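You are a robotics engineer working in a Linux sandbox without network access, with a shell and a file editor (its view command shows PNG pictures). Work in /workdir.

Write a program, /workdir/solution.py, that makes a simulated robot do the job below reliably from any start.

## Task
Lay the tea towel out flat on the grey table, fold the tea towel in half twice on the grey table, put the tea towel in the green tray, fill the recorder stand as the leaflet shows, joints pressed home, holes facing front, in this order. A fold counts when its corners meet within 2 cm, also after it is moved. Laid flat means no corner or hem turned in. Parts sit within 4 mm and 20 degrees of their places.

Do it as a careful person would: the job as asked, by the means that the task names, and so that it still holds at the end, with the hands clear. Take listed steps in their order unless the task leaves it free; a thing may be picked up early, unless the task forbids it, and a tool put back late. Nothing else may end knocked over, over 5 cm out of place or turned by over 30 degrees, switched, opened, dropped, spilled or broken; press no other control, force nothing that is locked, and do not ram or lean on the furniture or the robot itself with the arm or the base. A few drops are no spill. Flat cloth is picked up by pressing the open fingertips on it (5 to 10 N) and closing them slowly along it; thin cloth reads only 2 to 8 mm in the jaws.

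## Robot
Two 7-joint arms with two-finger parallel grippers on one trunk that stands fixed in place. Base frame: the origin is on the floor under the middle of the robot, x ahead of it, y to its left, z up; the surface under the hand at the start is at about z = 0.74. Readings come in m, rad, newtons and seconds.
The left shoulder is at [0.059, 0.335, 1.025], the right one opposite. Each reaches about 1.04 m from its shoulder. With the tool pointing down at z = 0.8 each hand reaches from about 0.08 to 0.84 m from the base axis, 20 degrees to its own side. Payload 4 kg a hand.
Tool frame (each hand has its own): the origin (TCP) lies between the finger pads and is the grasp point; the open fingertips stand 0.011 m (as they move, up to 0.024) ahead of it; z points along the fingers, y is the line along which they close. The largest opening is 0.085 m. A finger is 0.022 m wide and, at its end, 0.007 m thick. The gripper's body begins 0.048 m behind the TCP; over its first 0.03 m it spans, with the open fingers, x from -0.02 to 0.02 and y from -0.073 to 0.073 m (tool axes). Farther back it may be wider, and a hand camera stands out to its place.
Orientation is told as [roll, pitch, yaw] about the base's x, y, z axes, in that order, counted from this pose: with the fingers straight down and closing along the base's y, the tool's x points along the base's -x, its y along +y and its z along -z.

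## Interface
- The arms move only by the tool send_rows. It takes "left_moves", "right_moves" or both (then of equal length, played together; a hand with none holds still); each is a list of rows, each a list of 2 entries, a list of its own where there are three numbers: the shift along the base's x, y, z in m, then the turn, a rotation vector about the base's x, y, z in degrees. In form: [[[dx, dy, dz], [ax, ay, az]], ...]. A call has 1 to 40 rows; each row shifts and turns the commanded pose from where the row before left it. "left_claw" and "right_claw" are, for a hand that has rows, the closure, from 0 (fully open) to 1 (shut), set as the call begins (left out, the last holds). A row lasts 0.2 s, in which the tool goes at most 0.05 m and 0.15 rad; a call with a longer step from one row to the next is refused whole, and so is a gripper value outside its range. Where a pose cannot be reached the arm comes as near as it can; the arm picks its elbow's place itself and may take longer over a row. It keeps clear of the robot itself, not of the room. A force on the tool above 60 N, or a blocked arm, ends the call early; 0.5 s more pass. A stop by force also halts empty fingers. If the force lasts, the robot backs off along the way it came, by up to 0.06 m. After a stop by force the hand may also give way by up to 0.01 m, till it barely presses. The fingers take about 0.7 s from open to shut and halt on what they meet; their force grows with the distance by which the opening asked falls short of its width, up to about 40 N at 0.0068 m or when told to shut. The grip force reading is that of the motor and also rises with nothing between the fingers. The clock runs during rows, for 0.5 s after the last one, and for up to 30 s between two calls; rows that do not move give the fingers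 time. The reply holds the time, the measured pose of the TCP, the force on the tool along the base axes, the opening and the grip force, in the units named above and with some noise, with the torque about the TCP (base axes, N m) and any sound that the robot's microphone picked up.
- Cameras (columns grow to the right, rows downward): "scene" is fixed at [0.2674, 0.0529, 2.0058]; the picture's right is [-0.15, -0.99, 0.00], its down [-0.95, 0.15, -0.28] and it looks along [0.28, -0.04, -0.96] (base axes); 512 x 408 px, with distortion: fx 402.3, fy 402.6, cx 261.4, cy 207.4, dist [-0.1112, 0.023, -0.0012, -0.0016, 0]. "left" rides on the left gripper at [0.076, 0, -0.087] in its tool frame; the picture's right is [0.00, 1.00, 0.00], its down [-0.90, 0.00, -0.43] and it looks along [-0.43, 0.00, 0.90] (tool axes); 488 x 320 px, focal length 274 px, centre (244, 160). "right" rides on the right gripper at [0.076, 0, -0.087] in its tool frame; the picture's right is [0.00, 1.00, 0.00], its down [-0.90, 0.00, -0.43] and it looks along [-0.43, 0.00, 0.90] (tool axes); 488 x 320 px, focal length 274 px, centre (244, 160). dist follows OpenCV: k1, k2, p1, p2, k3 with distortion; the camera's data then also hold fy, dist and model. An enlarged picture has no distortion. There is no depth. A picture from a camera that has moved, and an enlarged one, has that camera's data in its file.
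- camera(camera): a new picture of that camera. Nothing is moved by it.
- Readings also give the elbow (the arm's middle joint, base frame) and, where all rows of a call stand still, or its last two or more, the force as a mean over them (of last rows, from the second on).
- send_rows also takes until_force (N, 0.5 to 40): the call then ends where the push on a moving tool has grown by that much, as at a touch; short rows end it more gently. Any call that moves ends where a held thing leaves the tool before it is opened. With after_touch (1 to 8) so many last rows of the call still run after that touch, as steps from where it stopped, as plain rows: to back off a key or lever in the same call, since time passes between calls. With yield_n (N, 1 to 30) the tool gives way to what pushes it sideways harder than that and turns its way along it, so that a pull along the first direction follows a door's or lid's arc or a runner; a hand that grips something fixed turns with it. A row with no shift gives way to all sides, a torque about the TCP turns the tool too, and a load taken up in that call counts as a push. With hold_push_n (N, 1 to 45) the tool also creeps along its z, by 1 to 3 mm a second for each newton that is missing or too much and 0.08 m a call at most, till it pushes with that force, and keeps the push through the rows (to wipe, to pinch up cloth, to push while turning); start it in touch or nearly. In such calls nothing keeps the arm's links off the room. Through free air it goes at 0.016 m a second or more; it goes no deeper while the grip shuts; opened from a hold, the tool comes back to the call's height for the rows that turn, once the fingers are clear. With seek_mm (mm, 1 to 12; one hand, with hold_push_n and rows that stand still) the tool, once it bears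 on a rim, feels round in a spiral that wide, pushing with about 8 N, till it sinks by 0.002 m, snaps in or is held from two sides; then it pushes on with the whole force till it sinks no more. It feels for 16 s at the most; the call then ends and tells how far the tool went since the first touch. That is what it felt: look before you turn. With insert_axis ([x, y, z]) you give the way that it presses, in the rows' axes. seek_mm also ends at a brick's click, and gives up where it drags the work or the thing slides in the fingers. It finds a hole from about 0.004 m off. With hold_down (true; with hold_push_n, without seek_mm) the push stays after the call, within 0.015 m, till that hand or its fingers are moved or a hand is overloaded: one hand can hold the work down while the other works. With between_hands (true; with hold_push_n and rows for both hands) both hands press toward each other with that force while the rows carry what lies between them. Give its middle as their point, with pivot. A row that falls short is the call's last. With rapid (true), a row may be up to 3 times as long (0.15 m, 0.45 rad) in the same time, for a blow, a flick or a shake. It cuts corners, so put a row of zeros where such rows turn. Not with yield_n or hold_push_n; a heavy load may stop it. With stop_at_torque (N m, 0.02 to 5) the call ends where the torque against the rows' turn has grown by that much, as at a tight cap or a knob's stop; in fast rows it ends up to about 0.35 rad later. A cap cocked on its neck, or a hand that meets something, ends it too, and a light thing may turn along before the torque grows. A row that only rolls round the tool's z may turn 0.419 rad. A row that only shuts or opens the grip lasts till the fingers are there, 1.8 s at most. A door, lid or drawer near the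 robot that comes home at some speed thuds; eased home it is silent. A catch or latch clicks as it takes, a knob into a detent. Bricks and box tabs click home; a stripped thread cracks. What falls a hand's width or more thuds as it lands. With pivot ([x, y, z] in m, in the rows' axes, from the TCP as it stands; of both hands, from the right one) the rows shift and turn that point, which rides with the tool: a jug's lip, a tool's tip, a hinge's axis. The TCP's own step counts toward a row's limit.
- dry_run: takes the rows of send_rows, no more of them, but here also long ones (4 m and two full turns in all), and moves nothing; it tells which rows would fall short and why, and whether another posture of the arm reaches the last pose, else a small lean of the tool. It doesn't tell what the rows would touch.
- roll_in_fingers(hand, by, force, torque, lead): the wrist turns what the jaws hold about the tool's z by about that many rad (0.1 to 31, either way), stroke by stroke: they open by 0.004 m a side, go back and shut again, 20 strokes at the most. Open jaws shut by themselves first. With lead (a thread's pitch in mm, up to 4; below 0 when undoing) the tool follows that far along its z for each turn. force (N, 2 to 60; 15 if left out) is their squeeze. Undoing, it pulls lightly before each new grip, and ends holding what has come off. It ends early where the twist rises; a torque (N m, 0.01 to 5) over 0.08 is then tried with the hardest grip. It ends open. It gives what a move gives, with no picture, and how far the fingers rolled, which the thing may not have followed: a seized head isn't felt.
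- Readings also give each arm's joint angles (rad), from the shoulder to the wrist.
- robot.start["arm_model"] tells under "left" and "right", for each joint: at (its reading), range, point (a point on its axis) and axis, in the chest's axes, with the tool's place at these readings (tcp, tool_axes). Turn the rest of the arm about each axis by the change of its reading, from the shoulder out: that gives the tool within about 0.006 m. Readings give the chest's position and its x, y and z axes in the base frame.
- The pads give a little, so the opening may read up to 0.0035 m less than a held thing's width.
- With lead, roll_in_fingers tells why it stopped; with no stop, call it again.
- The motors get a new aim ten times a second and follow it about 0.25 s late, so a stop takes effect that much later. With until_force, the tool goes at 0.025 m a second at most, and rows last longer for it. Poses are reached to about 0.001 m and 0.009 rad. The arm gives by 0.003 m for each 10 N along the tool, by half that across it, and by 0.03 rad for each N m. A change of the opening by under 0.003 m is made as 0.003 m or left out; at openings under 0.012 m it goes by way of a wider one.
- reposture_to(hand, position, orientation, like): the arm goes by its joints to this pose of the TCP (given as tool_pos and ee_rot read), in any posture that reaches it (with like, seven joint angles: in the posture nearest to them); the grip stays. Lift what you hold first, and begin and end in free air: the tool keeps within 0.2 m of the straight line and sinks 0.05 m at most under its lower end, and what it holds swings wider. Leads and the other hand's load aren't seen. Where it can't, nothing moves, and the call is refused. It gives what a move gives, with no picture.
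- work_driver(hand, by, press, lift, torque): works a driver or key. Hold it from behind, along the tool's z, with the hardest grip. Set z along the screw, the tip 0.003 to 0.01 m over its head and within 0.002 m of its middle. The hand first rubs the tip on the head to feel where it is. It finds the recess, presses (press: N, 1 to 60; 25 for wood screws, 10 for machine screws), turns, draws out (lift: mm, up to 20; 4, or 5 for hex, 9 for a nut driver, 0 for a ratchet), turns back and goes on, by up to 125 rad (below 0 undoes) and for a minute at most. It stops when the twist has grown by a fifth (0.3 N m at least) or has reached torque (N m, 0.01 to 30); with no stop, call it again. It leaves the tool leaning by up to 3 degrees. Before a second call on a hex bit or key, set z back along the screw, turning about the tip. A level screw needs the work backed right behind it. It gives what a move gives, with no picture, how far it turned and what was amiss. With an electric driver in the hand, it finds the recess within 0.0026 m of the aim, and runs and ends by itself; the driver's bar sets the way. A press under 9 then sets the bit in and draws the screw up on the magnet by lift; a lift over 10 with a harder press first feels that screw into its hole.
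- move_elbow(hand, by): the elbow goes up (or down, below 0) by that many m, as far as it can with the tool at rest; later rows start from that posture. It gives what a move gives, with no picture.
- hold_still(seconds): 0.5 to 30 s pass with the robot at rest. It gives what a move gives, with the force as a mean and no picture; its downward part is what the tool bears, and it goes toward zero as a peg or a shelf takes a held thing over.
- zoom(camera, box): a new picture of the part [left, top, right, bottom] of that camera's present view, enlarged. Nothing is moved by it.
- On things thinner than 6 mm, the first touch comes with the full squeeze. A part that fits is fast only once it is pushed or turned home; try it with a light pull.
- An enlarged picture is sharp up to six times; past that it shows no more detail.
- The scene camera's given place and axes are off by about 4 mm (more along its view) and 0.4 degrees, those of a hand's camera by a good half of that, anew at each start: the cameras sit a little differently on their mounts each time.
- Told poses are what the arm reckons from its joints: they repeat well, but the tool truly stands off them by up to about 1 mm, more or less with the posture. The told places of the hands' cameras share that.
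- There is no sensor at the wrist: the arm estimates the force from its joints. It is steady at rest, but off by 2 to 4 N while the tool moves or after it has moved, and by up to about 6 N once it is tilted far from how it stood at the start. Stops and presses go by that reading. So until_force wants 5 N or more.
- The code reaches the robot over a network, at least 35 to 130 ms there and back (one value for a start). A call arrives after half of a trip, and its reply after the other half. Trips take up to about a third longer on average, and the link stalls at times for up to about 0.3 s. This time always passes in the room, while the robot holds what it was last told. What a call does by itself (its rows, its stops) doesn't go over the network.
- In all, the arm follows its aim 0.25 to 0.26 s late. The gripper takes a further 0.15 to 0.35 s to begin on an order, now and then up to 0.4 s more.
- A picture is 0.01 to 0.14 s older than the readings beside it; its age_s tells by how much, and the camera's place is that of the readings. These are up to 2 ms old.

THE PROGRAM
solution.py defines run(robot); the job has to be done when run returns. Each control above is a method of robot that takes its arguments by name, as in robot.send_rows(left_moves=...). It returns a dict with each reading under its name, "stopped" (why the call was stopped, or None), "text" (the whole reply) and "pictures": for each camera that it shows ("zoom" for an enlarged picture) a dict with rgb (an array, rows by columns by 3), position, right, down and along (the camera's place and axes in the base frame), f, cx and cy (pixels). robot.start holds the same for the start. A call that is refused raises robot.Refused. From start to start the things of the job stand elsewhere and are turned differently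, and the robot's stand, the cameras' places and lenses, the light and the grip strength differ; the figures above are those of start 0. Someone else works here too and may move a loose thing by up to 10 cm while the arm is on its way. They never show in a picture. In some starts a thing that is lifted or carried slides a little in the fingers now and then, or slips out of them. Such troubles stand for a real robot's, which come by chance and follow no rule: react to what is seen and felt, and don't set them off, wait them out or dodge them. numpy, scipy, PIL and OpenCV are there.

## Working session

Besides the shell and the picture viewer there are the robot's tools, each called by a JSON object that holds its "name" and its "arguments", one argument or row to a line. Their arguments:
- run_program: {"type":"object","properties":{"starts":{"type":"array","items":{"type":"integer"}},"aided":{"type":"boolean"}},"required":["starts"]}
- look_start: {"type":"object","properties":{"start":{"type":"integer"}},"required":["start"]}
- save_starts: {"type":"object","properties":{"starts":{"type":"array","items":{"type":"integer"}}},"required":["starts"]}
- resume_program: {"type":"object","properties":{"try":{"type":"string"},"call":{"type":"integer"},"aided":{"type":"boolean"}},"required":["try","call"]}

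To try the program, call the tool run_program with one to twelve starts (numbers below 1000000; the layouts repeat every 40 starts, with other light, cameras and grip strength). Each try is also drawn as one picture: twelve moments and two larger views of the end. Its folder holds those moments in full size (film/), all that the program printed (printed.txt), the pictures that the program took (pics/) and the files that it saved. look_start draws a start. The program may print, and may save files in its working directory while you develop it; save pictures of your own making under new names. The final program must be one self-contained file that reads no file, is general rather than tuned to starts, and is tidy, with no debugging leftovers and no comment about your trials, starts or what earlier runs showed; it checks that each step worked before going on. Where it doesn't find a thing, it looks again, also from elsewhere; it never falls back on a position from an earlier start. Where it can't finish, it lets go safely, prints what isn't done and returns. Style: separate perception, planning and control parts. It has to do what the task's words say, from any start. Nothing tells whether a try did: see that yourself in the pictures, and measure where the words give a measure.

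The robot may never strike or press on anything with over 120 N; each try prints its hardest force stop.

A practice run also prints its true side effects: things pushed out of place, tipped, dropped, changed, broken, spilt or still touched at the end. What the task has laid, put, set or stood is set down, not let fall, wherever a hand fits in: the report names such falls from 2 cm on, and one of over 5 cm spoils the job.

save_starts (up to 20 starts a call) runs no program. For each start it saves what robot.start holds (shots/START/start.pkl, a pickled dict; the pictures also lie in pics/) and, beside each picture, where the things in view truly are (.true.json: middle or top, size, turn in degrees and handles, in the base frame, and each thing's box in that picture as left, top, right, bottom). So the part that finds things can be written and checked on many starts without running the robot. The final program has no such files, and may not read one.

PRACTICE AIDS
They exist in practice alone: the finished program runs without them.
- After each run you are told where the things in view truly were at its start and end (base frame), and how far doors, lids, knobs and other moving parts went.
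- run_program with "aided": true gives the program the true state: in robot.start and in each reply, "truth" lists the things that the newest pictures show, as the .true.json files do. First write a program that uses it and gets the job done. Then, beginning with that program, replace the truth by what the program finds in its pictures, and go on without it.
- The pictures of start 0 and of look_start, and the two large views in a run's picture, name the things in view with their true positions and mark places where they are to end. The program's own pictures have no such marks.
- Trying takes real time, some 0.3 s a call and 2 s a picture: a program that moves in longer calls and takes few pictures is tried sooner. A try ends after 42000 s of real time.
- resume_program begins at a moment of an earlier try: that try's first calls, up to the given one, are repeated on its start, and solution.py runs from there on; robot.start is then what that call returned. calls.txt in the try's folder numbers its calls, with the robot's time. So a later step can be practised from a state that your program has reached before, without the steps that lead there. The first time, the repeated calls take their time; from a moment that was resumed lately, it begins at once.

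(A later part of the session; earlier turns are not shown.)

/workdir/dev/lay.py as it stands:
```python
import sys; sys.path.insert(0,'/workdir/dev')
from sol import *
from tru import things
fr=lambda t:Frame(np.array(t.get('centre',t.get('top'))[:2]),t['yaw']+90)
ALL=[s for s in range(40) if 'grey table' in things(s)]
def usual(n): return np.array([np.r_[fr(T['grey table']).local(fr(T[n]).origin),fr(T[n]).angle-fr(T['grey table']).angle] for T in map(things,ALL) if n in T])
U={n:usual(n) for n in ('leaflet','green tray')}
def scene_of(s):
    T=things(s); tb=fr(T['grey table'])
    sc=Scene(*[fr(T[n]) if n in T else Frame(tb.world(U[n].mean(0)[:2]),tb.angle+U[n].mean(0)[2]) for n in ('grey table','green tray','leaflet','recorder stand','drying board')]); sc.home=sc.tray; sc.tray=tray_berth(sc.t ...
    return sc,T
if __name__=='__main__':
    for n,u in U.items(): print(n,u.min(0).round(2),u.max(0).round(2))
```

```bash
cd /workdir && cat src/80_towel.py src/99_run.py
```

```text
STANDBY = Pose([0.42, -0.37, 1.1], 180)
LIGHT_PRESS, PRESS, FIRM_PRESS, HARD_PRESS = 6, 8, 11, 16
LAYER = 0.0012
EVENLY = dict.fromkeys(HANDS, np.zeros(2))


class TowelJob(Worker):
    """Lays the towel out, folds it twice and puts it in the tray."""

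    def __init__(self, arms, scene):
        super().__init__(arms, scene)
        self.lane = towel_lane(scene)
        self.ledge = ledge(scene.table, self.lane)
        self.place = self.lane.world([0.27, -0.08])

    def run(self):
        """Returns what is left undone."""
        home, undone = self.scene.tray, []
        try:
            self.fold_into_tray()
        except Trouble as trouble:
            undone.append(f'the towel does not lie folded in the tray ({trouble})')
        try:
            self.let_go()
            self.slide_tray(home)
        except Trouble as trouble:
            undone.append(f'the tray is not back in its place ({trouble})')
        return undone

    def fold_into_tray(self, tries=4):
        """Goes through all steps, and begins anew where one of them fails."""
        for attempt in range(1, tries + 1):
            try:
                self.let_go()
                self.slide_tray(tray_berth(self.scene.table))
                if attempt > 1:
                    self.shake_out()
                self.fold_once(self.square_up(self.spread()))
                return self.stow(self.fold_again())
            except Trouble as trouble:
                log('TROUBLE', trouble)  # DBG
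                if attempt == tries:
                    raise

    def withdraw_right(self):
        left, right = (self.arms.pose(hand) for hand in HANDS)
        if left.p[1] - right.p[1] < ELBOW_ROOM:
            self.travel('left', beside(left, right))
        if not self.arms.arrived({'right': STANDBY}):
            self.travel('right', STANDBY)

    def see(self, size=0.6, distance=0.52):
        """Looks at the towel from above, and again where it is if the picture does not show all of it."""
        self.withdraw_right()
        elsewhere, in_part = [self.scene.table.world([-0.05, y]) for y in (0.05, 0.3, -0.15)], False
        for _ in range(6):
            target = at_height(self.place - 0.1 * size * self.lane.axes[0], CLOTH_Z)
            above = self.look('left', target, 180, 0, distance, size)
            towel = above and Towel([above], Frame(self.place, self.lane.angle))
            if towel and towel.area > 0.01:
                self.place = towel.centre
                if in_part or above.shows(above.pixels(at_height(self.place + 1.04 * (towel.outline - self.place), CLOTH_Z))).all():
                    self.tell(towel)  # DBG
                    return towel
                in_part = True
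            elif elsewhere:
                self.place = elsewhere.pop(0)
            size, distance = 0.6, 0.54
        raise Trouble('the towel was not found')

    def tell(self, towel):  # DBG
        s, T = towel.sheet(), self.arms.truth.get('tea towel'); log('SEE area', towel.area, 'sides', s.sides, 'fault', s.fault, 'skew', abs(s.skew))  # DBG
        if T: C = np.array(T['own_corners']); log('TRUE open', T['lies_open'], 'top', T['top_z'], '03 12 01 23 02 13', [int(1000 * length(C[i] - C[j])) for i, j in ((0, 3), (1, 2), (0, 1), (2, 3), (0, 2), (1, 3))])  # DBG
  # DBG
    def see_from_aside(self, towel):
        pose, target, turn = self.arms.pose('left'), at_height(towel.centre, CLOTH_Z), turned([1, 0, 0], -16)
        aside = Pose.of(target + turn @ (pose.p - target), turn @ pose.axes)
        if in_reach('left', aside):
            self.arms.go({'left': aside})
            towel.aside = self.arms.close_up('left', target, 0.5)

    def slide_tray(self, goal):
        """Slides the tray by its rim, first across the table and then along it, or back the same way."""
        self.withdraw_right()
        table = self.scene.table
        for _ in range(4):
            tray = self.see_tray()
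            if length(tray.origin - goal.origin) < 0.015 and abs(tray.angle - goal.angle) < 6:
                return
            inner, outer = sorted((table.local(frame.origin) for frame in (tray, goal)), key=lambda place: place[1])
            poses = tray_slide([tray, Frame(table.world([inner[0], outer[1]]), table.angle), goal])
            self.travel('left', poses[0].backed(0.05), but='tray', opening=0.03)
            if not self.arms.move({'left': poses[0]}, until_force=10):
                self.arms.stay(['left'], opening=0)
                if self.arms.gap('left') > 0.0008:
                    self.arms.move(*({'left': pose} for pose in poses[1:]), step=0.02)
                    self.scene.tray = goal
                self.arms.stay(['left'], opening=0.02)
            self.lift_off(['left'])
        raise Trouble('the tray did not slide')

    def see_tray(self):
        for place, distance in ((self.scene.tray.origin, 0.48), (self.scene.table.world([-0.08, 0.38]), 0.58)):
            picture = self.look('left', at_height(place, TABLE_Z), 180, 0, distance)
            tray = picture and find_tray([picture], self.scene.table)
            log('tray', tray, self.arms.truth.get('green tray', {}).get('centre'))  # DBG
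            if tray:
                self.scene.tray = tray
                return tray
        raise Trouble('the tray was not found')

    def lift_off(self, hands, by=0.06):
        self.arms.move({hand: self.arms.pose(hand).backed(by) for hand in hands}, step=0.02)

    def press(self, poses, opening, force):
        """Brings the fingertips down on the cloth and presses."""
        poses = {hand: pose.backed(finger_reach(opening) - finger_reach(0)) for hand, pose in poses.items()}
        above = {hand: pose.backed(0.08) for hand, pose in poses.items()}
        left, right = above.get('left', REST['left']), above.get('right', STANDBY)
        self.travel('left', beside(left, right), opening=opening)
        if 'right' in poses:
            self.travel('right', right, hand_balls(opening), opening=opening)
        self.arms.move(above, poses, step=0.025)
        if not self.arms.arrived(poses, 0.03):
            raise Trouble('a hand did not get down to the towel')
        self.arms.stay(poses, 3, hold_push_n=force)

    def work_jaws(self, toward, start, end, force):
        """Closes or opens pressing jaws slowly. The finger on the side that `toward` points to, if any, stays in its place."""
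        openings = np.linspace(start, end, int(abs(end - start) / 0.012) + 2)
        for before, opening in zip(openings, openings[1:]):
            rows = {hand: [[[*(way * (before - opening) / 4), 0], [0, 0, 0]]] * 2 for hand, way in toward.items()}
            self.arms.send(rows, opening=opening, hold_push_n=force)

    def drag(self, legs, opening=DRAG_OPENING, force=LIGHT_PRESS):
        """Presses the fingertips on the cloth, slides it through the legs and lifts the hands off."""
        if legs is None:
            raise Trouble('the towel cannot be slid from where it lies')
        self.press(legs[0], opening, force)
        sunk = {hand: self.arms.pose(hand).p - pose.p for hand, pose in legs[0].items()}
        self.arms.move(*({hand: leg[hand].shifted(sunk[hand]) for hand in leg} for leg in legs[1:]), step=0.01, rest=1,
                       hold_push_n=force)
        self.lift_off(legs[0])
        self.place = np.mean([pose.p[:2] for pose in legs[-1].values()], 0)

    def carry(self, legs, step):
        """Takes hanging cloth through the legs; if it slips from one hand, the other still lays it down."""
        try:
            self.arms.go(*legs, step=step)
        except Trouble as trouble:
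            log('TROUBLE carrying', trouble)  # DBG
            apart = [sum(length(self.arms.pose(hand).p - pose.p) for hand, pose in leg.items()) for leg in legs]
            self.arms.go(*legs[int(np.argmin(apart)):], step=step)

    def let_go(self):
        """Lowers whatever hangs from the hands onto the lane, opens them and lifts them off."""
        poses = {hand: self.arms.pose(hand) for hand in HANDS if self.arms.gap(hand) < 0.015}
        if any(self.arms.gap(hand) > 0.0008 and pose.p[2] > TOUCH_Z + 0.06 for hand, pose in poses.items()):
            shift = at_height(self.lane.world([0.25, 0]), TOUCH_Z + 0.03) - np.mean([pose.p for pose in poses.values()], 0)
            self.arms.move({hand: pose.shifted(shift) for hand, pose in poses.items()}, step=0.025)
        self.arms.stay(HANDS, opening=0.04)
        low = [hand for hand in HANDS if self.arms.pose(hand).p[2] < TOUCH_Z + 0.05]
        if low:
            self.lift_off(low)

    def shake_out(self):
        """Lets the towel hang from a single corner, so that its folds fall open, and lays it down."""
        self.lay_out(any_corner(self.see(), self.scene.obstacles('tray')), 1)

    def spread(self):
        """Straightens a short hem, lays the towel out by it and smooths it, until it lies flat; returns it as seen then."""
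        lane, line, facing, last = self.lane, hem_line(self.lane), 1, None
        for _ in range(15):
            towel = self.see()
            if towel.is_flat():
                return towel.sheet()
            self.see_from_aside(towel)
            obstacles, hem = self.scene.obstacles(), best_hem(towel, lane, 0 if last == 'smoothed' else facing)
            if hem is None:
                break
            facing, x, askew = hem.facing, lane.local(hem.frame.origin)[0], wrap(hem.frame.angle - lane.angle)
            if last == 'laid':
                to = HEM_MARGIN + TOWEL_SIZE[0] * (facing > 0)
            else:
                to = np.clip(x + 0.03, 0.28, line) if facing > 0 else np.clip(x - 0.03, HEM_MARGIN, 0.1)
            grips, legs = hem.grips(obstacles), hem.straightening(Frame(lane.world([to, 0]), lane.angle), obstacles)
            log('HEM', facing, last, 'x', round(x, 2), round(askew), [(round(c.inward), round(c.sharp, 2), round(c.free, 2)) for c in map(hem.corners.get, HANDS)], grips and grips['left'].laid_yaw, bool(legs), 'off', [int(1000 * np.linalg.norm(np.array(self.arms.truth['tea towel']['own_corners'])[:, :2] - c.tip, axis=1).min()) for c in map(hem.corners.get, HANDS) if self.arms.truth])  # DBG
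            if last == 'straightened':
                if grips is None:
                    break
                self.lay_out(grips, facing)
                last = 'laid'
            elif legs and -50 < askew < 100 and facing * (x - to) < 0.06:
                self.drag(legs, 0)
                self.place, last = lane.world([to - 0.17 * facing, 0]), 'smoothed' if last == 'laid' else 'straightened'
            else:
                goal = lane.world([to - facing * length(hem.frame.origin - towel.centre), 0])
                self.drag(dragging(towel.centre, goal, -np.clip(askew, -100, 100), obstacles))
                last = None
        raise Trouble('the towel does not lie flat')

    def lay_out(self, grips, facing):
        """Pinches the towel's tips, lifts it until it hangs free, lays it along the lane and lets the tips out again."""
        lane, hands = self.lane, list(grips)
        self.press({hand: grip.pose for hand, grip in grips.items()}, PINCH_OPENING, PRESS)
        self.work_jaws({hand: heading(grip.inward) for hand, grip in grips.items()}, PINCH_OPENING, 0, PRESS)
        self.lift_off(hands, 0.05)
        tips = [self.arms.pose(hand).backed(-FINGERTIP).p[:2] for hand in hands]
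        legs = laying(grips, length(tips[0] - tips[-1]), facing, lane)
        self.carry(legs[:3], 0.025)
        self.arms.stay(hands, 3)
        self.spy()  # DBG
        self.carry(legs[3:], 0.025)
        self.arms.stay(hands, 3, hold_push_n=LIGHT_PRESS)
        self.work_jaws({hand: heading(lane.angle + grip.laid_inward) for hand, grip in grips.items()}, 0, PINCH_OPENING, LIGHT_PRESS)
        self.lift_off(hands)
        self.place = lane.world([0.2, 0])

    def square_up(self, sheet):
        """Pulls the weave square, for the corners of a skewed towel cannot meet."""
        for _ in range(3):
            legs = squaring(sheet, self.scene.obstacles())
            if abs(sheet.skew) > 0.006 and legs:
                self.drag(legs, 0, FIRM_PRESS)
                sheet = self.see().sheet()
        return sheet

    def fold_once(self, sheet):
        """Lifts the towel's middle line so that the halves hang together, and lays it down; the right hand keeps its grip."""
        legs = self.take_crease(sheet)
        self.lift_off(HANDS, 0.02)
        self.carry(legs[1:7], 0.02)
        self.arms.stay(HANDS, 3)
        self.carry(legs[7:], 0.015)
        self.arms.stay(['left'], opening=0.04)
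        self.lift_off(['left'])

    def take_crease(self, sheet):
        """Pinches a ridge at both ends of the middle line, again if one is amiss; returns the legs of the fold."""
        for _ in range(3):
            legs = folding(sheet, self.lane, self.scene.obstacles())
            self.press(legs[0], CREASE_OPENING, HARD_PRESS)
            self.work_jaws(EVENLY, CREASE_OPENING, 0.012, HARD_PRESS)
            self.lift_off(HANDS, 0.008)
            self.arms.stay(HANDS, 2, opening=0)
            for hand in HANDS: self.peek(hand)  # DBG
            if all(0.001 < self.arms.gap(hand) < 0.0045 for hand in HANDS):
                return legs
            self.arms.stay(HANDS, 5, opening=0.01, hold_push_n=FIRM_PRESS)
            self.work_jaws(EVENLY, 0.01, CREASE_OPENING + 0.006, FIRM_PRESS)
            self.lift_off(HANDS)
            sheet = self.see().sheet()
        raise Trouble('the middle of the towel could not be pinched')

    def peek(self, hand, size=.12): self.arms.close_up(hand, self.arms.pose(hand).backed(-.015).p, size)  # DBG
  # DBG
    def lower_crease(self):
        """Brings the right hand down to the table with the crease; returns where the halved towel lies, reckoned from it."""
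        right = self.arms.pose('right')
        tip = right.backed(-FINGERTIP).p
        self.arms.move({'right': right.shifted(at_height(0.006 * self.lane.axes[0], TABLE_Z + TOUCHING + 0.003 - tip[2]))}, step=0.01)
        return Frame(Frame(tip[:2], self.lane.angle).world([0.024, -CREASE_INSET['right']] + HALF_SIZE * [-0.5, 0.5]), self.lane.angle)

    def slide_half(self, start, goal):
        """Slides the halved towel with the left hand pressing on it and the right one gripping its crease."""
        legs = turning(start, goal, self.arms.pose('right'), self.scene.obstacles())
        self.arms.move({'left': legs[0]['left'].backed(0.06)}, opening=DRAG_OPENING)
        self.arms.move({'left': legs[0]['left'].backed(finger_reach(DRAG_OPENING) - finger_reach(0))}, step=0.025)
        self.arms.stay(['left'], 3, hold_push_n=PRESS)
        sunk = self.arms.pose('left').p - legs[0]['left'].p
        self.arms.move(*({**leg, 'left': leg['left'].shifted(sunk)} for leg in legs[1:]), step=0.01, rest=1)
        self.lift_off(['left'])
        if not self.holds('right'):
            raise Trouble('the crease has slipped out of the fingers')

    def slide_quarter(self, start, goal):
        self.drag(dragging(start.origin, goal.origin, goal.angle - start.angle, self.scene.obstacles()))

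    def holds(self, hand, layers=1):
        return self.arms.gap(hand) > (layers - 0.4) * LAYER

    def tips(self, frame):
        return {hand: frame.local(self.arms.pose(hand).backed(-finger_reach(0)).p) for hand in HANDS}

    def take_corners(self, slide, place, size, layers):
        """Takes the corners at the ledge with the left hand, and slides the towel first if need be; returns it as seen then."""
        for attempt in range(5):
            picture = self.look('left', at_height(place.origin, CLOTH_Z), 270, 15, 0.42, size.max() + 0.07)
            towel = picture and Towel([picture], Frame(place.origin, self.lane.angle))
            if not towel or towel.area < 0.6 * size.prod():
                break
            sheet = towel.sheet()
            miss = [-OVERHANG, 0] - self.ledge.local(sheet.corners[1])
            log('NOTE ledge', (1000 * self.ledge.local(sheet.corners)).round().astype(int).tolist(), 'CALLS', self.arms.calls); self.tell(towel)  # DBG
            if (np.abs(miss) > [0.006, 0.025]).any():
                place = Frame(sheet.frame.origin + miss @ self.ledge.axes, place.angle)
                slide(Frame(sheet.frame.origin, place.angle), place)
                continue
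            self.scoop(sheet, 0.0055 * layers)
            if self.holds('left', layers if attempt < 2 else layers / 2):
                return sheet
            self.slip_out({'left': self.arms.pose('left')})
        raise Trouble('the corners of the towel could not be taken')

    def left_side(self, sheet):
        """The frame along the towel's left side where that crosses the table's edge."""
        far, near = self.ledge.local(sheet.corners[:2])
        return Frame(self.ledge.world([0, np.interp(0, *zip(near, far))]), self.ledge.angle + bearing(far - near))

    def scoop(self, sheet, depth):
        edge = Frame(self.left_side(sheet).origin, self.ledge.angle)
        lifting, shutting = scooping(edge, depth)
        self.arms.go({'left': side_pose('left', edge, (0.1, 0.04, 0.2))}, {'left': lifting[0]}, opening=SCOOP_OPENING)
        self.arms.move(*({'left': pose} for pose in lifting[1:3]), step=0.008); self.peek('left'); lifting = lifting[2:]  # DBG
        self.arms.move(*({'left': pose} for pose in lifting[1:]), step=0.008)
        self.peek('left')  # DBG
        for opening, pose in shutting.items():
            self.arms.move({'left': pose}, step=0.003, opening=opening)
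        self.peek('left')  # DBG

    def slip_out(self, poses):
        """Opens hands that lean in from their sides and draws their lower fingers out from under the cloth."""
        parted = {hand: pose.shifted(0.006 * np.sign(pose.axes[2, 1]) * pose.axes[:, 1]) for hand, pose in poses.items()}
        self.arms.move(parted, opening=0.016, rest=2)
        self.arms.move({hand: pose.shifted(at_height(0.025 * SIDE[hand] * self.ledge.axes[1], 0.008))
                        for hand, pose in parted.items()}, step=0.006)
        self.lift_off(poses, 0.08)
        self.arms.move({hand: Pose(self.arms.pose(hand).p, 180 + 90 * SIDE[hand]) for hand in poses})

    def fold_again(self):
        """Turns one end of the halved towel over onto the other, holding it at both sides; returns the towel as seen then."""
        place = Frame(at_ledge(self.ledge, HALF_SIZE), self.ledge.angle - 90)
        self.slide_half(self.lower_crease(), place)
        sheet = self.take_corners(self.slide_half, place, HALF_SIZE, 2)
        edge = self.left_side(sheet)
        tips, (far_left, near_left, _, far_right) = self.tips(edge), edge.local(sheet.corners)[:, 0]
        legs = flipping(edge, tips, {'left': far_left - 0.007 - (tips['left'][0] - near_left),
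                                     'right': far_right - 0.005 - CREASE_INSET['right']})
        self.arms.move(*legs, step=0.015)
        for hand in HANDS: self.peek(hand, .2)  # DBG
        self.slip_out(legs[-1])
        self.place = edge.world([0.2, -0.1])
        return self.see_folded()

    def see_folded(self):
        """The twice folded towel's outline, which is too large if the corners do not meet."""
        sheet = self.see(0.34, 0.48).sheet()
        if not sheet.measures(QUARTER_SIZE, 0.02, 0.013):
            raise Trouble('the corners do not meet')
        return sheet

    def stow(self, sheet):
        """Slides the hems out over the table's edge and the tray in behind, lifts the towel by its hems and lays it in."""
        ledge = self.ledge
        place = Frame(at_ledge(ledge, QUARTER_SIZE), ledge.angle + 90)
        self.slide_quarter(sheet.frame, place)
        self.slide_tray(Frame(place.origin + 0.26 * ledge.axes[0], ledge.angle))
        sheet = self.take_corners(self.slide_quarter, place, QUARTER_SIZE, 4)
        self.nip(nipping(ledge, sheet.corners[2]))
        legs = stowing(ledge, self.tips(ledge), ledge.local(self.scene.tray.origin) - ledge.local(sheet.frame.origin))
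        self.carry(legs[:5], 0.015)
        self.arms.stay(HANDS, 2)
        self.spy()  # DBG
        self.carry(legs[5:], 0.015)
        self.arms.move({hand: pose.shifted(-0.008 * SIDE[hand] * pose.axes[:, 1]) for hand, pose in legs[-1].items()},
                       opening=0.025, rest=2)
        self.lift_off(HANDS, 0.08)
        self.place = self.scene.tray.origin
        corners = self.see_folded().corners
        if box_distance(*self.see_tray().local(corners).T, TRAY_SIZE).max() > 0:
            raise Trouble('the towel hangs over the rim')

    def nip(self, pose):
        """Takes the overhanging end of the second crease with the right hand."""
        self.travel('right', pose.shifted([0, -0.08, 0.06]), hand_balls(NIP_OPENING), opening=NIP_OPENING)
        for deeper in (0, 0.005, 0.01):
            start, opening = pose.shifted(deeper / 2 * self.ledge.axes[0]), NIP_OPENING + deeper
            self.arms.move({'right': start.backed(0.035)}, {'right': start}, step=0.015, opening=opening)
            self.arms.stay(['right'], 3, hold_push_n=PRESS)
            self.work_jaws({'right': self.ledge.axes[0]}, opening, 0, PRESS)
            self.lift_off(['right'], 0.012)
            self.peek('right')  # DBG
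            if self.holds('right'):
                return
        raise Trouble('the crease could not be taken')

    def spy(self):  # DBG
        arms = self.arms; r = arms.robot; c = r.camera(camera='scene')['pictures']['scene']; arms.calls += 1  # DBG
        d = np.mean([arms.pose(h).p for h in HANDS if arms.gap(h) < .014 or h == 'left'], 0); d[2] = (d[2] + .74) / 2; h = d[2] - .62; d = d - c['position']  # DBG
        u, v = np.array([c['cx'], c['cy']]) + c['f'] * np.array([d @ c['right'], d @ c['down']]) / (d @ c['along']); h *= c['f'] / (d @ c['along']); H, W = c['rgb'].shape[:2]  # DBG
        with contextlib.suppress(Exception): arms.keep('scene', r.zoom(camera='scene', box=[int(np.clip(a, 0, m)) for a, m in zip((u - 1.3 * h, v - h, u + 1.3 * h, v + h), (W, H, W, H))]))  # DBG


def park(arms, scene):
    """Takes the empty hands up and away from the work."""
    worker = Worker(arms, scene)
    for hand in HANDS:
        with contextlib.suppress(Trouble):
            worker.travel(hand, REST[hand])


def run(robot):
    arms, undone = Arms(robot), []
    try:
        scene = survey(arms)
        pickle.dump((arms.mount, arms.grey, [(f.origin, f.angle) for f in (scene.table, scene.tray, scene.leaflet, scene.stand, scene.board)]), open('state.pkl', 'wb')); arms.watch = 1  # DBG
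        for job in (TowelJob, RecorderJob):
            undone += job(arms, scene).run()
            park(arms, scene)
            log('NOTE', undone, 'CALLS', arms.calls); arms.watch = 0  # DBG
    except Trouble as trouble:
        undone.append(f'the job was not begun ({trouble})')
    finally: pickle.dump(KEEP, open('views.pkl', 'wb'))  # DBG
    for line in undone:
        print('Not done:', line)
```

```bash
cd /workdir && cat src/90_recorder.py; cat dev/t18.py dev/xr.py dev/x4.py dev/x3.py dev/b.sh dev/build.py
```

```text
PECKS = [np.zeros(2)] + [reach * heading(angle) for reach, count in ((0.0015, 6), (0.003, 12))
                         for angle in np.arange(count) * 360 / count]
BELOW = {'middle': 'foot', 'head': 'middle'}
FIRST_PUSH = {'rod': 6, 'foot': 40, 'middle': 16, 'head': 16}
SEEN = 0.3


class RecorderJob(Worker):
    """Fills the stand with the right hand, in the leaflet's order; the left hand only looks on."""

    def __init__(self, arms, scene):
        super().__init__(arms, scene)
        self.hold = None

    @property
    def pose(self):
        return self.arms.pose('right')

    @property
    def held(self):
        part, pose = self.hold
        return carried(part, pose, self.pose)

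    def run(self):
        """Returns what is left undone."""
        self.survey_board()
        undone = {}
        for key in LEAFLET_ORDER:
            try:
                if self.hold:
                    raise Trouble('the hand is not free')
                if (BELOW.get(key[0]), key[1]) in undone:
                    raise Trouble('the joint below it is missing')
                self.fit(key)
            except Trouble as trouble:
                undone[key] = f'the {key[1]} {key[0]} is not in the stand ({trouble})'
        return list(undone.values())

    def views_round(self, place, distance):
        pictures = (self.look('right', at_height(place, TABLE_Z + 0.06), yaw, 30, distance) for yaw in (325, 250, 110, 35))
        return [picture for picture in pictures if picture]

    def survey_board(self):
        """Finds the board anew, and all loose parts on and about it."""
        pictures = self.views_round(self.scene.board.origin, 0.38)
        self.arms.tune('right', pictures)
        pictures = [self.arms.tuned('right', picture.data) for picture in pictures]
        self.scene.board = find_board(pictures, self.scene.table) or self.scene.board
        grid = Grid(self.scene.board, (0.56, 0.44), 0.003)
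        self.scene.loose = {key: part for key, part in self.scene.loose.items()
                            if box_distance(*grid.frame.local(part.middle), (0.4, 0.3)) > 0}
        for key in sorted(LEAFLET_ORDER, key=lambda key: -PROFILES[key[0]][0, -1]):
            if key not in self.scene.fitted and key not in self.scene.loose:
                self.note(key, self.scene.search(pictures, key, grid))

    def note(self, key, part):
        self.scene.loose.pop(key, None)
        if part:
            self.scene.loose[key] = part

    def seek(self, key):
        """Looks for a part that is not where it was last seen: about the board, then all over the table."""
        self.survey_board()
        for place in (self.scene.stand.origin, self.scene.table.world([-0.08, 0.12])):
            if key not in self.scene.loose:
                self.note(key, self.scene.search(self.views_round(place, 0.42), key, Grid(Frame(place, 0), (0.6, 0.7), 0.003)))
        if key not in self.scene.loose:
            raise Trouble('it was not found')

    def look_on(self, *view):
        """The left hand's picture, in a list that is empty if there is no place to look from."""
        picture = None
        with contextlib.suppress(Trouble):
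            picture = self.look('left', *view)
        self.travel('left', REST['left'])
        return [picture] if picture else []

    def from_aside(self, part):
        return self.look_on(part.middle, self.scene.stand.angle + 280, 55, 0.36, part.length + 0.05)

    def find_stand_again(self):
        pictures = self.look_on(at_height(self.scene.stand.origin, STAND_TOP_Z), 280, 40, 0.5) + [self.arms.picture('right')]
        self.scene.stand = find_stand(pictures, self.scene.table) or self.scene.stand

    def fit(self, key):
        """Brings one part onto its seat, by way of new grips if it lies or faces the wrong way."""
        last = Trouble('no grip on it suits its seat')
        for _ in range(7):
            try:
                log('FIT', key)  # DBG
                part = self.inspect(key)
                transfer = plan_next_move(self.scene, part, self.pose.yaw)
                if transfer is None:
                    part = self.inspect(self.neighbour(part))
                    transfer = plan_next_move(self.scene, part, self.pose.yaw, to_seat=False)
                log('plan', transfer)  # DBG
                if transfer is None:
                    raise Trouble('there is no room to take it')
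                self.take(part, transfer)
                if transfer.seats:
                    return self.seat(transfer)
                self.set_down(transfer)
            except Trouble as trouble:
                log('TROUBLE', trouble)  # DBG
                last = trouble
                self.recover()
        raise last

    def neighbour(self, part):
        """The loose part that most hems this one in."""
        apart = {key: part.distance(other.base[None])[0] for key, other in self.scene.loose.items() if other is not part}
        if min(apart.values(), default=1) > 0.15:
            raise Trouble('there is no room to take it')
        return min(apart, key=apart.get)

    def recover(self):
        """Backs off and sets down what the hand still holds."""
        raised = eased('right', self.pose.shifted(0.06 * UP), most=10)
        if raised and raised.p[2] < 1.15:
            self.arms.move({'right': raised})
        if self.hold and self.arms.gap('right') > 0.004:
            spots = free_spots(self.scene, self.held, lying=self.held.axis[2] < 0.5)
            transfer = plan_putting(self.scene, self.held, self.pose, spots)
            if transfer is None:
                raise Trouble('there is no room to set it down')
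            self.set_down(transfer)
        elif self.hold:
            self.note((self.held.kind, self.held.colour), None)
        self.hold = None

    def inspect(self, key):
        """Looks closely at a loose part, from one side after another till its holes show."""
        if key not in self.scene.loose:
            self.seek(key)
        part, pictures = self.scene.loose[key], []
        first = bearing(part.axis) + 60 if not part.upright else self.scene.board.angle if part.front is None else bearing(-part.front)
        yaws = [first + turn for turn in (0, 120, 240, 180, 60, 300)]
        while yaws:
            picture = self.look('right', part.at(0.55 * part.length), yaws.pop(0), 40, 0.2 + part.length / 2,
                                part.length + 0.02, self.scene.parts(key))
            if picture is None:
                continue
            pictures.append(picture)
            part = refitted(pictures, part, 0.002, *((0.0002, 1 if part.kind == 'rod' else 0.1) if part.upright else (0.001, 2)))
            log('inspect', part, agreement([picture], [part], 'base'), self.true(key))  # DBG
            if agreement(pictures, [part], 'base') < SEEN:
                if len(pictures) == 1:
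                    continue
                self.note(key, None)
                raise Trouble('it is not where it was seen')
            if part.kind == 'rod' or not part.upright:
                yaws = yaws if len(pictures) == 1 else []
                continue
            front = hole_direction(picture, part)
            if front is not None:
                settled = part.front is not None or abs(wrap(bearing(front) - bearing(picture.position - part.base))) < 50
                part, yaws = replace(part, front=front), [] if settled else [bearing(-front)]
        self.note(key, part)
        return part

    def take(self, part, transfer):
        """Checks from just above that the part is still there, grips it and lifts it off its peg."""
        key = part.kind, part.colour
        self.travel('right', transfer.take.shifted(0.075 * UP), hand_balls(transfer.opening), key, opening=transfer.opening)
        picture = self.arms.close_up('right', part.middle, 0.14)
        fit = agreement([picture], [refitted([picture], part, 0.001, 0.0002, 0.1)], 'base')
        log('hover', fit, refitted([picture], part, 0.001, 0.0002, 0.1), self.true(key))  # DBG
        if fit < SEEN / 2:
            self.note(key, None)
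            raise Trouble('it has been moved')
        if self.arms.move({'right': transfer.take}, step=0.015) or not self.arms.arrived({'right': transfer.take}):
            raise Trouble('the fingers met something')
        self.arms.stay(['right'], opening=0)
        axis = unit(part.axis - (part.axis @ self.pose.axes[:, 1]) * self.pose.axes[:, 1])
        grip = part.at((self.pose.p - part.base) @ part.axis)
        centred = part.moved(-self.pose.local(grip)[1] * self.pose.axes[:, 1],
                             Rotation.align_vectors([axis], [part.axis])[0].as_matrix(), grip)
        self.hold = centred, self.pose
        self.check_hold()
        self.arms.go({'right': self.pose.shifted(0.045 * UP)}, step=0.012)
        self.check_hold()

    def check_hold(self):
        if self.arms.gap('right') < 0.004:
            raise Trouble('it is not in the fingers')

    def carry(self, transfer):
        self.travel('right', hover_pose(transfer), loaded_balls(self.pose, self.held), (self.held.kind, self.held.colour))
        self.check_hold()

    def look_at_held(self, seat):
        """Sees how the part sits in the fingers; returns the hand's own pictures."""
        aside = self.from_aside(self.held)
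        pictures = [self.arms.picture('right'), self.arms.close_up('right', (self.held.base + seat.base) / 2, 0.11)]
        self.check_hold()
        end_on = length(np.cross(pictures[0].position - self.held.base, self.held.axis)) < 0.035
        if aside or not end_on:
            part, fit = refitted_in_hand(aside if end_on else pictures, aside, self.held, self.pose.p, self.pose.axes)
            log('in hand', self.pose.local(part.base) - self.pose.local(self.held.base), fit, len(aside), part, self.true((part.kind, part.colour)))  # DBG
            if fit > SEEN:
                self.hold = part, self.pose
        return pictures

    def poise(self, target, above):
        """Holds the part in line with the target, a little above it."""
        goal = target.moved(above * UP)
        pose = bringing(self.pose, self.held, goal, self.pose.yaw)
        self.arms.go({'right': pose.shifted(0.004 * UP)}, {'right': pose}, step=0.015)
        for _ in range(3):
            miss = (goal.base - self.held.base)[:2]
            if length(miss) > 0.0005:
                self.arms.move({'right': self.pose.shifted(miss)})

    def push_down(self, by, force, step=0.003):
        """Lowers the hand by so much at most; returns whether it met that force."""
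        return bool(self.arms.move({'right': self.pose.shifted(-by * UP)}, step=step, until_force=force))

    def release(self, opening):
        self.arms.stay(['right'], opening=opening)
        self.hold = None
        self.arms.go({'right': self.pose.shifted(0.04 * UP)}, {'right': eased('right', self.pose.shifted(0.075 * UP))}, step=0.02)

    def set_down(self, transfer):
        """Stands or lays the held part on the table."""
        self.carry(transfer)
        target = replace(transfer.target, front=None)
        self.poise(target, 0.012)
        self.push_down(0.03, 6, 0.002)
        self.note((target.kind, target.colour), replace(target, base=at_height(self.held.base, target.base[2]), front=self.held.front))
        self.arms.stay(['right'], opening=transfer.opening + 0.01)
        self.arms.move({'right': self.pose.backed(0.04)}, step=0.02)
        self.release(transfer.opening + 0.01)

    def bring_to_stand(self, transfer):
        """Carries the part above its seat, and after the stand if that has been moved; returns the seat."""
        key = self.held.kind, self.held.colour
        for _ in range(3):
            self.carry(transfer)
            pictures = self.look_at_held(transfer.target)
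            stand, fit = refitted_stand(pictures, self.scene.stand)
            log('stand', stand, fit, self.arms.truth.get('recorder stand', {}).get('centre'))  # DBG
            if fit > SEEN:
                self.scene.stand = stand
                seat = self.scene.seat(*key)
                return replace(seat, base=socket_place(pictures[-1], seat.base)) if seat.kind == 'rod' else seat
            self.find_stand_again()
            transfer = plan_putting(self.scene, self.held, self.pose, [self.scene.seat(*key)])
            if transfer is None:
                break
        raise Trouble('the stand has been moved')

    def seat(self, transfer):
        """Sets the held part on its seat, presses it home and checks that it is there."""
        seat = self.bring_to_stand(transfer)
        rod, depth = seat.kind == 'rod', FIT_DEPTH[seat.kind]
        short = lambda: self.held.base[2] - seat.base[2]
        self.arms.heard = ''
        for peck in PECKS:
            self.poise(seat.moved(at_height(peck, 0.0)), depth + 0.004)
            met = self.push_down(short() + 0.016, FIRST_PUSH[seat.kind])
            self.check_hold()
            log('short', short())  # DBG
            if not met and self.arms.force('right')[2] < 8:
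                raise Trouble('its seat was not felt')
            if short() < depth - (0.008 if rod else 0.003):
                break
        else:
            raise Trouble('it did not go in')
        if seat.kind in BELOW and 'snap' not in self.arms.heard:
            self.push_down(short() + 0.018, 40, 0.002)
            log('short', short())  # DBG
        self.release(transfer.opening)
        self.note((seat.kind, seat.colour), None)
        if self.height_over(seat) > 0.004 or (seat.kind in BELOW and 'snap' not in self.arms.heard):
            self.press_home(seat)
        self.scene.fitted.append((seat.kind, seat.colour))

    def height_over(self, seat):
        """How far above its seat a part stands that has just been let go."""
        pictures = [self.arms.close_up('right', seat.middle, 0.14), *self.from_aside(seat)]
        found = refitted_on_seat(pictures, seat, FIT_DEPTH[seat.kind])
        marks = [agreement(own, [found], 'base') for own in (pictures, pictures[:1], pictures[-1:])]
        log('seated', found, found.base[2] - seat.base[2], np.array(marks), self.true((seat.kind, seat.colour)))  # DBG
        if max(marks) < SEEN * (1.7 if seat.kind == 'rod' else 1):
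            raise Trouble('it is not on its seat')
        return found.base[2] - seat.base[2]

    def press_home(self, seat):
        """Presses on the part's top with the shut fingertips, harder than the grip could."""
        log('PRESS')  # DBG
        self.arms.go({'right': Pose(seat.top + (TIP_AHEAD + FIT_DEPTH[seat.kind] + 0.01) * UP, self.pose.yaw, self.pose.lean)
                      .shifted(-TIP_AHEAD * self.pose.axes[:2, 2])})
        self.arms.stay(['right'], opening=0)
        self.push_down(FIT_DEPTH[seat.kind] + 0.04, 6 if seat.kind == 'rod' else 40, 0.0025)
        self.release(WIDEST)

    def true(self, key):  # DBG
        t = self.arms.truth.get('cleaning rod' if key[0] == 'rod' else f'{key[1]} {key[0]} joint')  # DBG
        return t and ('T', t['centre'], t['tilt'], wrap(t['yaw'] - 90))  # DBG
from t14 import *
lim=np.degrees(st['arm_model']['right']['range'])
for s in (map(int,sys.argv[1:]) if sys.argv[1:] else ALL):
    sc,T=scene_of(s); L=towel_lane(sc); E=ledge(sc.table,L); ob=sc.obstacles()
    try:
        tray_slide([sc.home,sc.tray])
        sh=Sheet(Frame(L.world([.223,0]),L.angle).corners(TOWEL_SIZE),0); f=folding(sh,L,ob)
        right=f[-1]['right']; tip=right.backed(-FINGERTIP).p
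        holder = right.shifted(at_height(0.006 * L.axes[0], TABLE_Z + TOUCHING + 0.003 - tip[2]))
        half = Frame(Frame(tip[:2], L.angle).world([0.024, -CREASE_INSET['right']] + HALF_SIZE * [-0.5, 0.5]), L.angle)
        goal = Frame(at_ledge(E,HALF_SIZE), E.angle - 90)
        t=turning(half,goal,holder,ob); li,shut=scooping(E,.022)
        fl=flipping(E,{'left':(-.009,-.012),'right':(-.012,-.177)},{'left':.25,'right':.25})
        out_=[fl[-1]['left'].shifted(at_height(.025*E.axes[1],.008))]
        vp=viewpoint('left',at_height(goal.origin,CLOTH_Z),270,15,.42,ob+[OtherHand(t[-1]['right'])])
        Q0=at_ledge(E,QUARTER_SIZE); d=dragging(E.world([.195,-.1]),Q0,90,ob)
        b=sc.tray; sc.tray=Frame(Q0+.26*E.axes[0],E.angle); ts=tray_slide([b,Frame(sc.table.world([sc.table.local(sc.tray.origin)[0],.4725]),E.angle),sc.tray]); ob2=sc.obstacles()
        so=stowing(E,{'left':np.array([-.009,-.022]),'right':np.array([.002,-.13])},np.array([.26,0])); n=nipping(E,E.world([-.025,-.146]))
    except Trouble as e: import traceback; print(s,e,[f.name+str(f.lineno) for f in traceback.extract_tb(e.__traceback__)],sc.home,sc.tray); continue
    out='%2d e%.2f y%.2f %d%s'%(s,L.origin[0],sc.table.local(E.origin)[1],vp is not None,d and list(d[0])[0][0])
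    for h,o,way in (('left',ob,[vp,side_pose('left',E,(.1,.04,.2)),*li,shut[0],*[l['left'] for l in fl],*out_]),('right',ob,[l['right'] for l in t+fl]),('left',ob2,[vp,side_pose('left',E,(.1,.04,.2)),shut[0],*[l['left'] for l in so]]),('right',ob2,[n,*[l['right'] for l in so]])):
        q,H=home(h); q=CH[h].untwisting(track(h,q,[H,way[0]])[-1])[-1]; Q=np.array(track(h,q,way)); D=np.degrees(Q)
        m=np.minimum(D-lim[:,0],lim[:,1]-D); P=np.array([fk(h,q)[0] for q in Q])
        arm=np.concatenate([np.linspace(p[3],p[5],6) for p in P]); arm=np.c_[arm,np.full(len(arm),.05)]
        hc=min(clearance(placed(hand_balls(SCOOP_OPENING if any(p is x for x in li) else .016),p),o) for p in way)
        out+='|j%d:%2d t%2d a%3d h%3d'%(m.min(0).argmin()+1,m.min(),np.abs(D[:,2]).max(),1000*clearance(arm,o),1000*hc)
    print(out)
tb=Block(sc.table,TABLE_SIZE,TABLE_Z); print([round(clearance(placed(hand_balls(SCOOP_OPENING),p),[tb]),4) for p in li],[round(clearance(placed(hand_balls(0),l['left']),[tb]),4) for l in fl+so])


def resumed(robot,run=None):
    import glob
    run=sorted(glob.glob('/workdir/runs/*_'+os.path.basename(os.getcwd()).split('_')[1]+'/state.pkl'))[-1]
    arms=Arms(robot); arms.mount,arms.grey,fr=pickle.load(open(run,'rb'))
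    scene=Scene(*[Frame(*f) for f in fr]); arms.walls=room_blocks(scene.table); job=TowelJob(arms,scene); job.home=scene.tray; scene.tray=Frame(scene.table.world([-.155,.4725]),scene.table.angle) if int(run.split("/")[3][:3])<77 else tray_berth(scene.table)
    return arms,job
def run(robot):
    try: test(robot)
    except Exception:
        import traceback; log(traceback.format_exc())
    finally: pickle.dump(KEEP,open('views.pkl','wb'))

def test(robot):
    arms,job=resumed(robot); arms.watch=1; job.place=np.array([.49,.18])
    job.stow(job.see_folded(QUARTER_SIZE))


def run(robot):
    try:
        arms=Arms(robot); scene=survey(arms)
        pickle.dump((arms.mount,arms.grey,[(f.origin,f.angle) for f in (scene.table,scene.tray,scene.leaflet,scene.stand,scene.board)]),open('state.pkl','wb'))
        job=TowelJob(arms,scene); log('lane',job.lane); TowelJob.fold_into_tray.__defaults__=(1,)
        arms.watch=1; log('NOTE',job.run())
    except Exception:
        import traceback; log(traceback.format_exc())
    finally: pickle.dump(KEEP,open('views.pkl','wb'))
#!/bin/bash
cd /workdir; cat dev/xr.py dev/$1.py > /tmp/x.py; python dev/build.py dev /tmp/x.py; python -m py_compile solution.py
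import glob,sys
t=''.join(open(f).read() for f in sorted(glob.glob('/workdir/src/*.py')))
open('/workdir/dev/sol.py','w').write(t)
if 'final' in sys.argv: t=''.join(l for l in t.splitlines(True) if not l.rstrip().endswith('# DBG'))
if 'final' in sys.argv or 'dev' in sys.argv:
    if 'dev' in sys.argv and len(sys.argv)>2: t+=open(sys.argv[2]).read()
    open('/workdir/solution.py','w').write(t.rstrip()+'\n')
```

```bash
cd /workdir && python dev/build.py && cat dev/t14.py | head -60 && cd dev && time python t18.py 30 37 31 13 26 25 6 9
```

```text
from lay import *
st=pickle.load(open('/workdir/shots/0/start.pkl','rb'))
CH={h:Chain(st['arm_model'][h],st['chest position']) for h in HANDS}
def fk(h,q):
    c=CH[h]; P,A=c.joints(q); R=np.eye(3)
    for a,d in zip(c.axes,np.degrees(q-c.zero)): R=R@turned(a,d)
    return P,R@np.array(st['arm_model'][h]['tool_axes']).T
def track(h,q,poses):
    out=[]
    for a,b in zip(poses,poses[1:]):
        for t in np.linspace(0,1,int(length(b.p-a.p)/.015+a.turn_to(b)/4)+2)[1:]:
            g=a.toward(b,t)
            for _ in range(2):
                P,R=fk(h,q); q=q+np.linalg.pinv(CH[h].jacobian(q),.01)@np.r_[g.p-P[7],Rotation.from_matrix(g.axes@R.T).as_rotvec()]
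        out.append(q)
    return out
def side_pose0(hand,L,x,y,h,lean,psi,roll):
    s=SIDE[hand]
    return Pose(at_height(L.world([x,y]),TABLE_Z+h),L.angle+180+s*roll,lean*heading(L.angle-s*(90-psi))).backed(.024)
def home(h):
    q=np.array(st[h+'_joint angles']); P,R=fk(h,q); p=Pose.of(P[7],R,0 if h=='left' else 360)
    H=Pose([.45,.3*SIDE[h],1.05],180); q=track(h,q,[p,H])[-1]; return CH[h].untwisting(q)[-1],H
if __name__=='__main__':
  for h in HANDS: print(h,np.round(st['arm_model'][h]['range'],2).tolist(),home(h)[0].round(2))
  for s,c in ((25,.12),(13,.1),(9,.1),(0,0),(30,0),(35,.05)):
    sc,T=scene_of(s); L=towel_lane(sc); print(s,L,'wall',sc.table.world([-.32,-.6]).round(2))
    for h in HANDS:
        y=c+SIDE[h]*.083; q,H=home(h)
        way=[H,side_pose0(h,L,.1,y,.15,45,0,0),side_pose0(h,L,-.019,y,0,45,0,0),side_pose0(h,L,.12,y,.11,45,0,90),side_pose0(h,L,.257,y,.015,45,0,180)]
        for q in track(h,q,way)[1:]:
            P=fk(h,q)[0]; print('   ',h[0],np.degrees(q).round().astype(int),'elbow',P[3].round(2),'span',round(length(P[5]-P[1]),2))
30 the tray is out of reach ['<module>18', 'stowing1443', 'pitched1423'] Frame(origin=array([0.71040886, 0.39632167]), angle=np.float64(-0.3157894736842106)) Frame(origin=array([0.78172619, 0.20483972]), angle=-4.0)
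37 the tray is out of reach ['<module>18', 'stowing1443', 'pitched1423'] Frame(origin=array([0.69552934, 0.40140481]), angle=np.float64(0.6842105263157894)) Frame(origin=array([0.77017763, 0.21119668]), angle=-3.0)
31 e0.31 y0.32 1l|j4: 8 t21 a149 h -6|j4:36 t40 a210 h 84|j4: 8 t14 a172 h-12|j7:25 t14 a276 h -8
13 e0.27 y0.29 1l|j4: 8 t28 a158 h  1|j4:34 t41 a175 h 47|j4: 8 t18 a163 h-12|j7:16 t12 a276 h -8
26 e0.34 y0.28 1l|j4:11 t24 a174 h  2|j7:33 t37 a190 h108|j4:14 t20 a208 h-12|j7:24 t19 a275 h -9
25 e0.23 y0.28 1r|j4: 7 t49 a167 h-24|j7:28 t36 a176 h 13|j4: 8 t45 a134 h-12|j7:11 t27 a269 h-10
 6 e0.25 y0.29 1r|j4: 7 t46 a167 h-17|j7:28 t38 a189 h 20|j4: 7 t41 a134 h-12|j7:14 t25 a269 h-10
 9 e0.28 y0.22 1l|j4: 8 t29 a165 h 21|j4:38 t40 a161 h 53|j4: 8 t18 a163 h-12|j7:17 t15 a276 h -8
[0.0485, 0.0035, 0.0035, 0.0141, 0.0141, 0.0049] [0.0284, 0.0761, 0.1192, 0.0911, 0.0463, 0.0137, 0.0451, 0.1347, 0.1848, 0.2398, 0.2396, 0.1896, 0.1597, 0.0554, 0.022]
real	0m5.372s
user	0m5.556s
sys	0m0.016s
```

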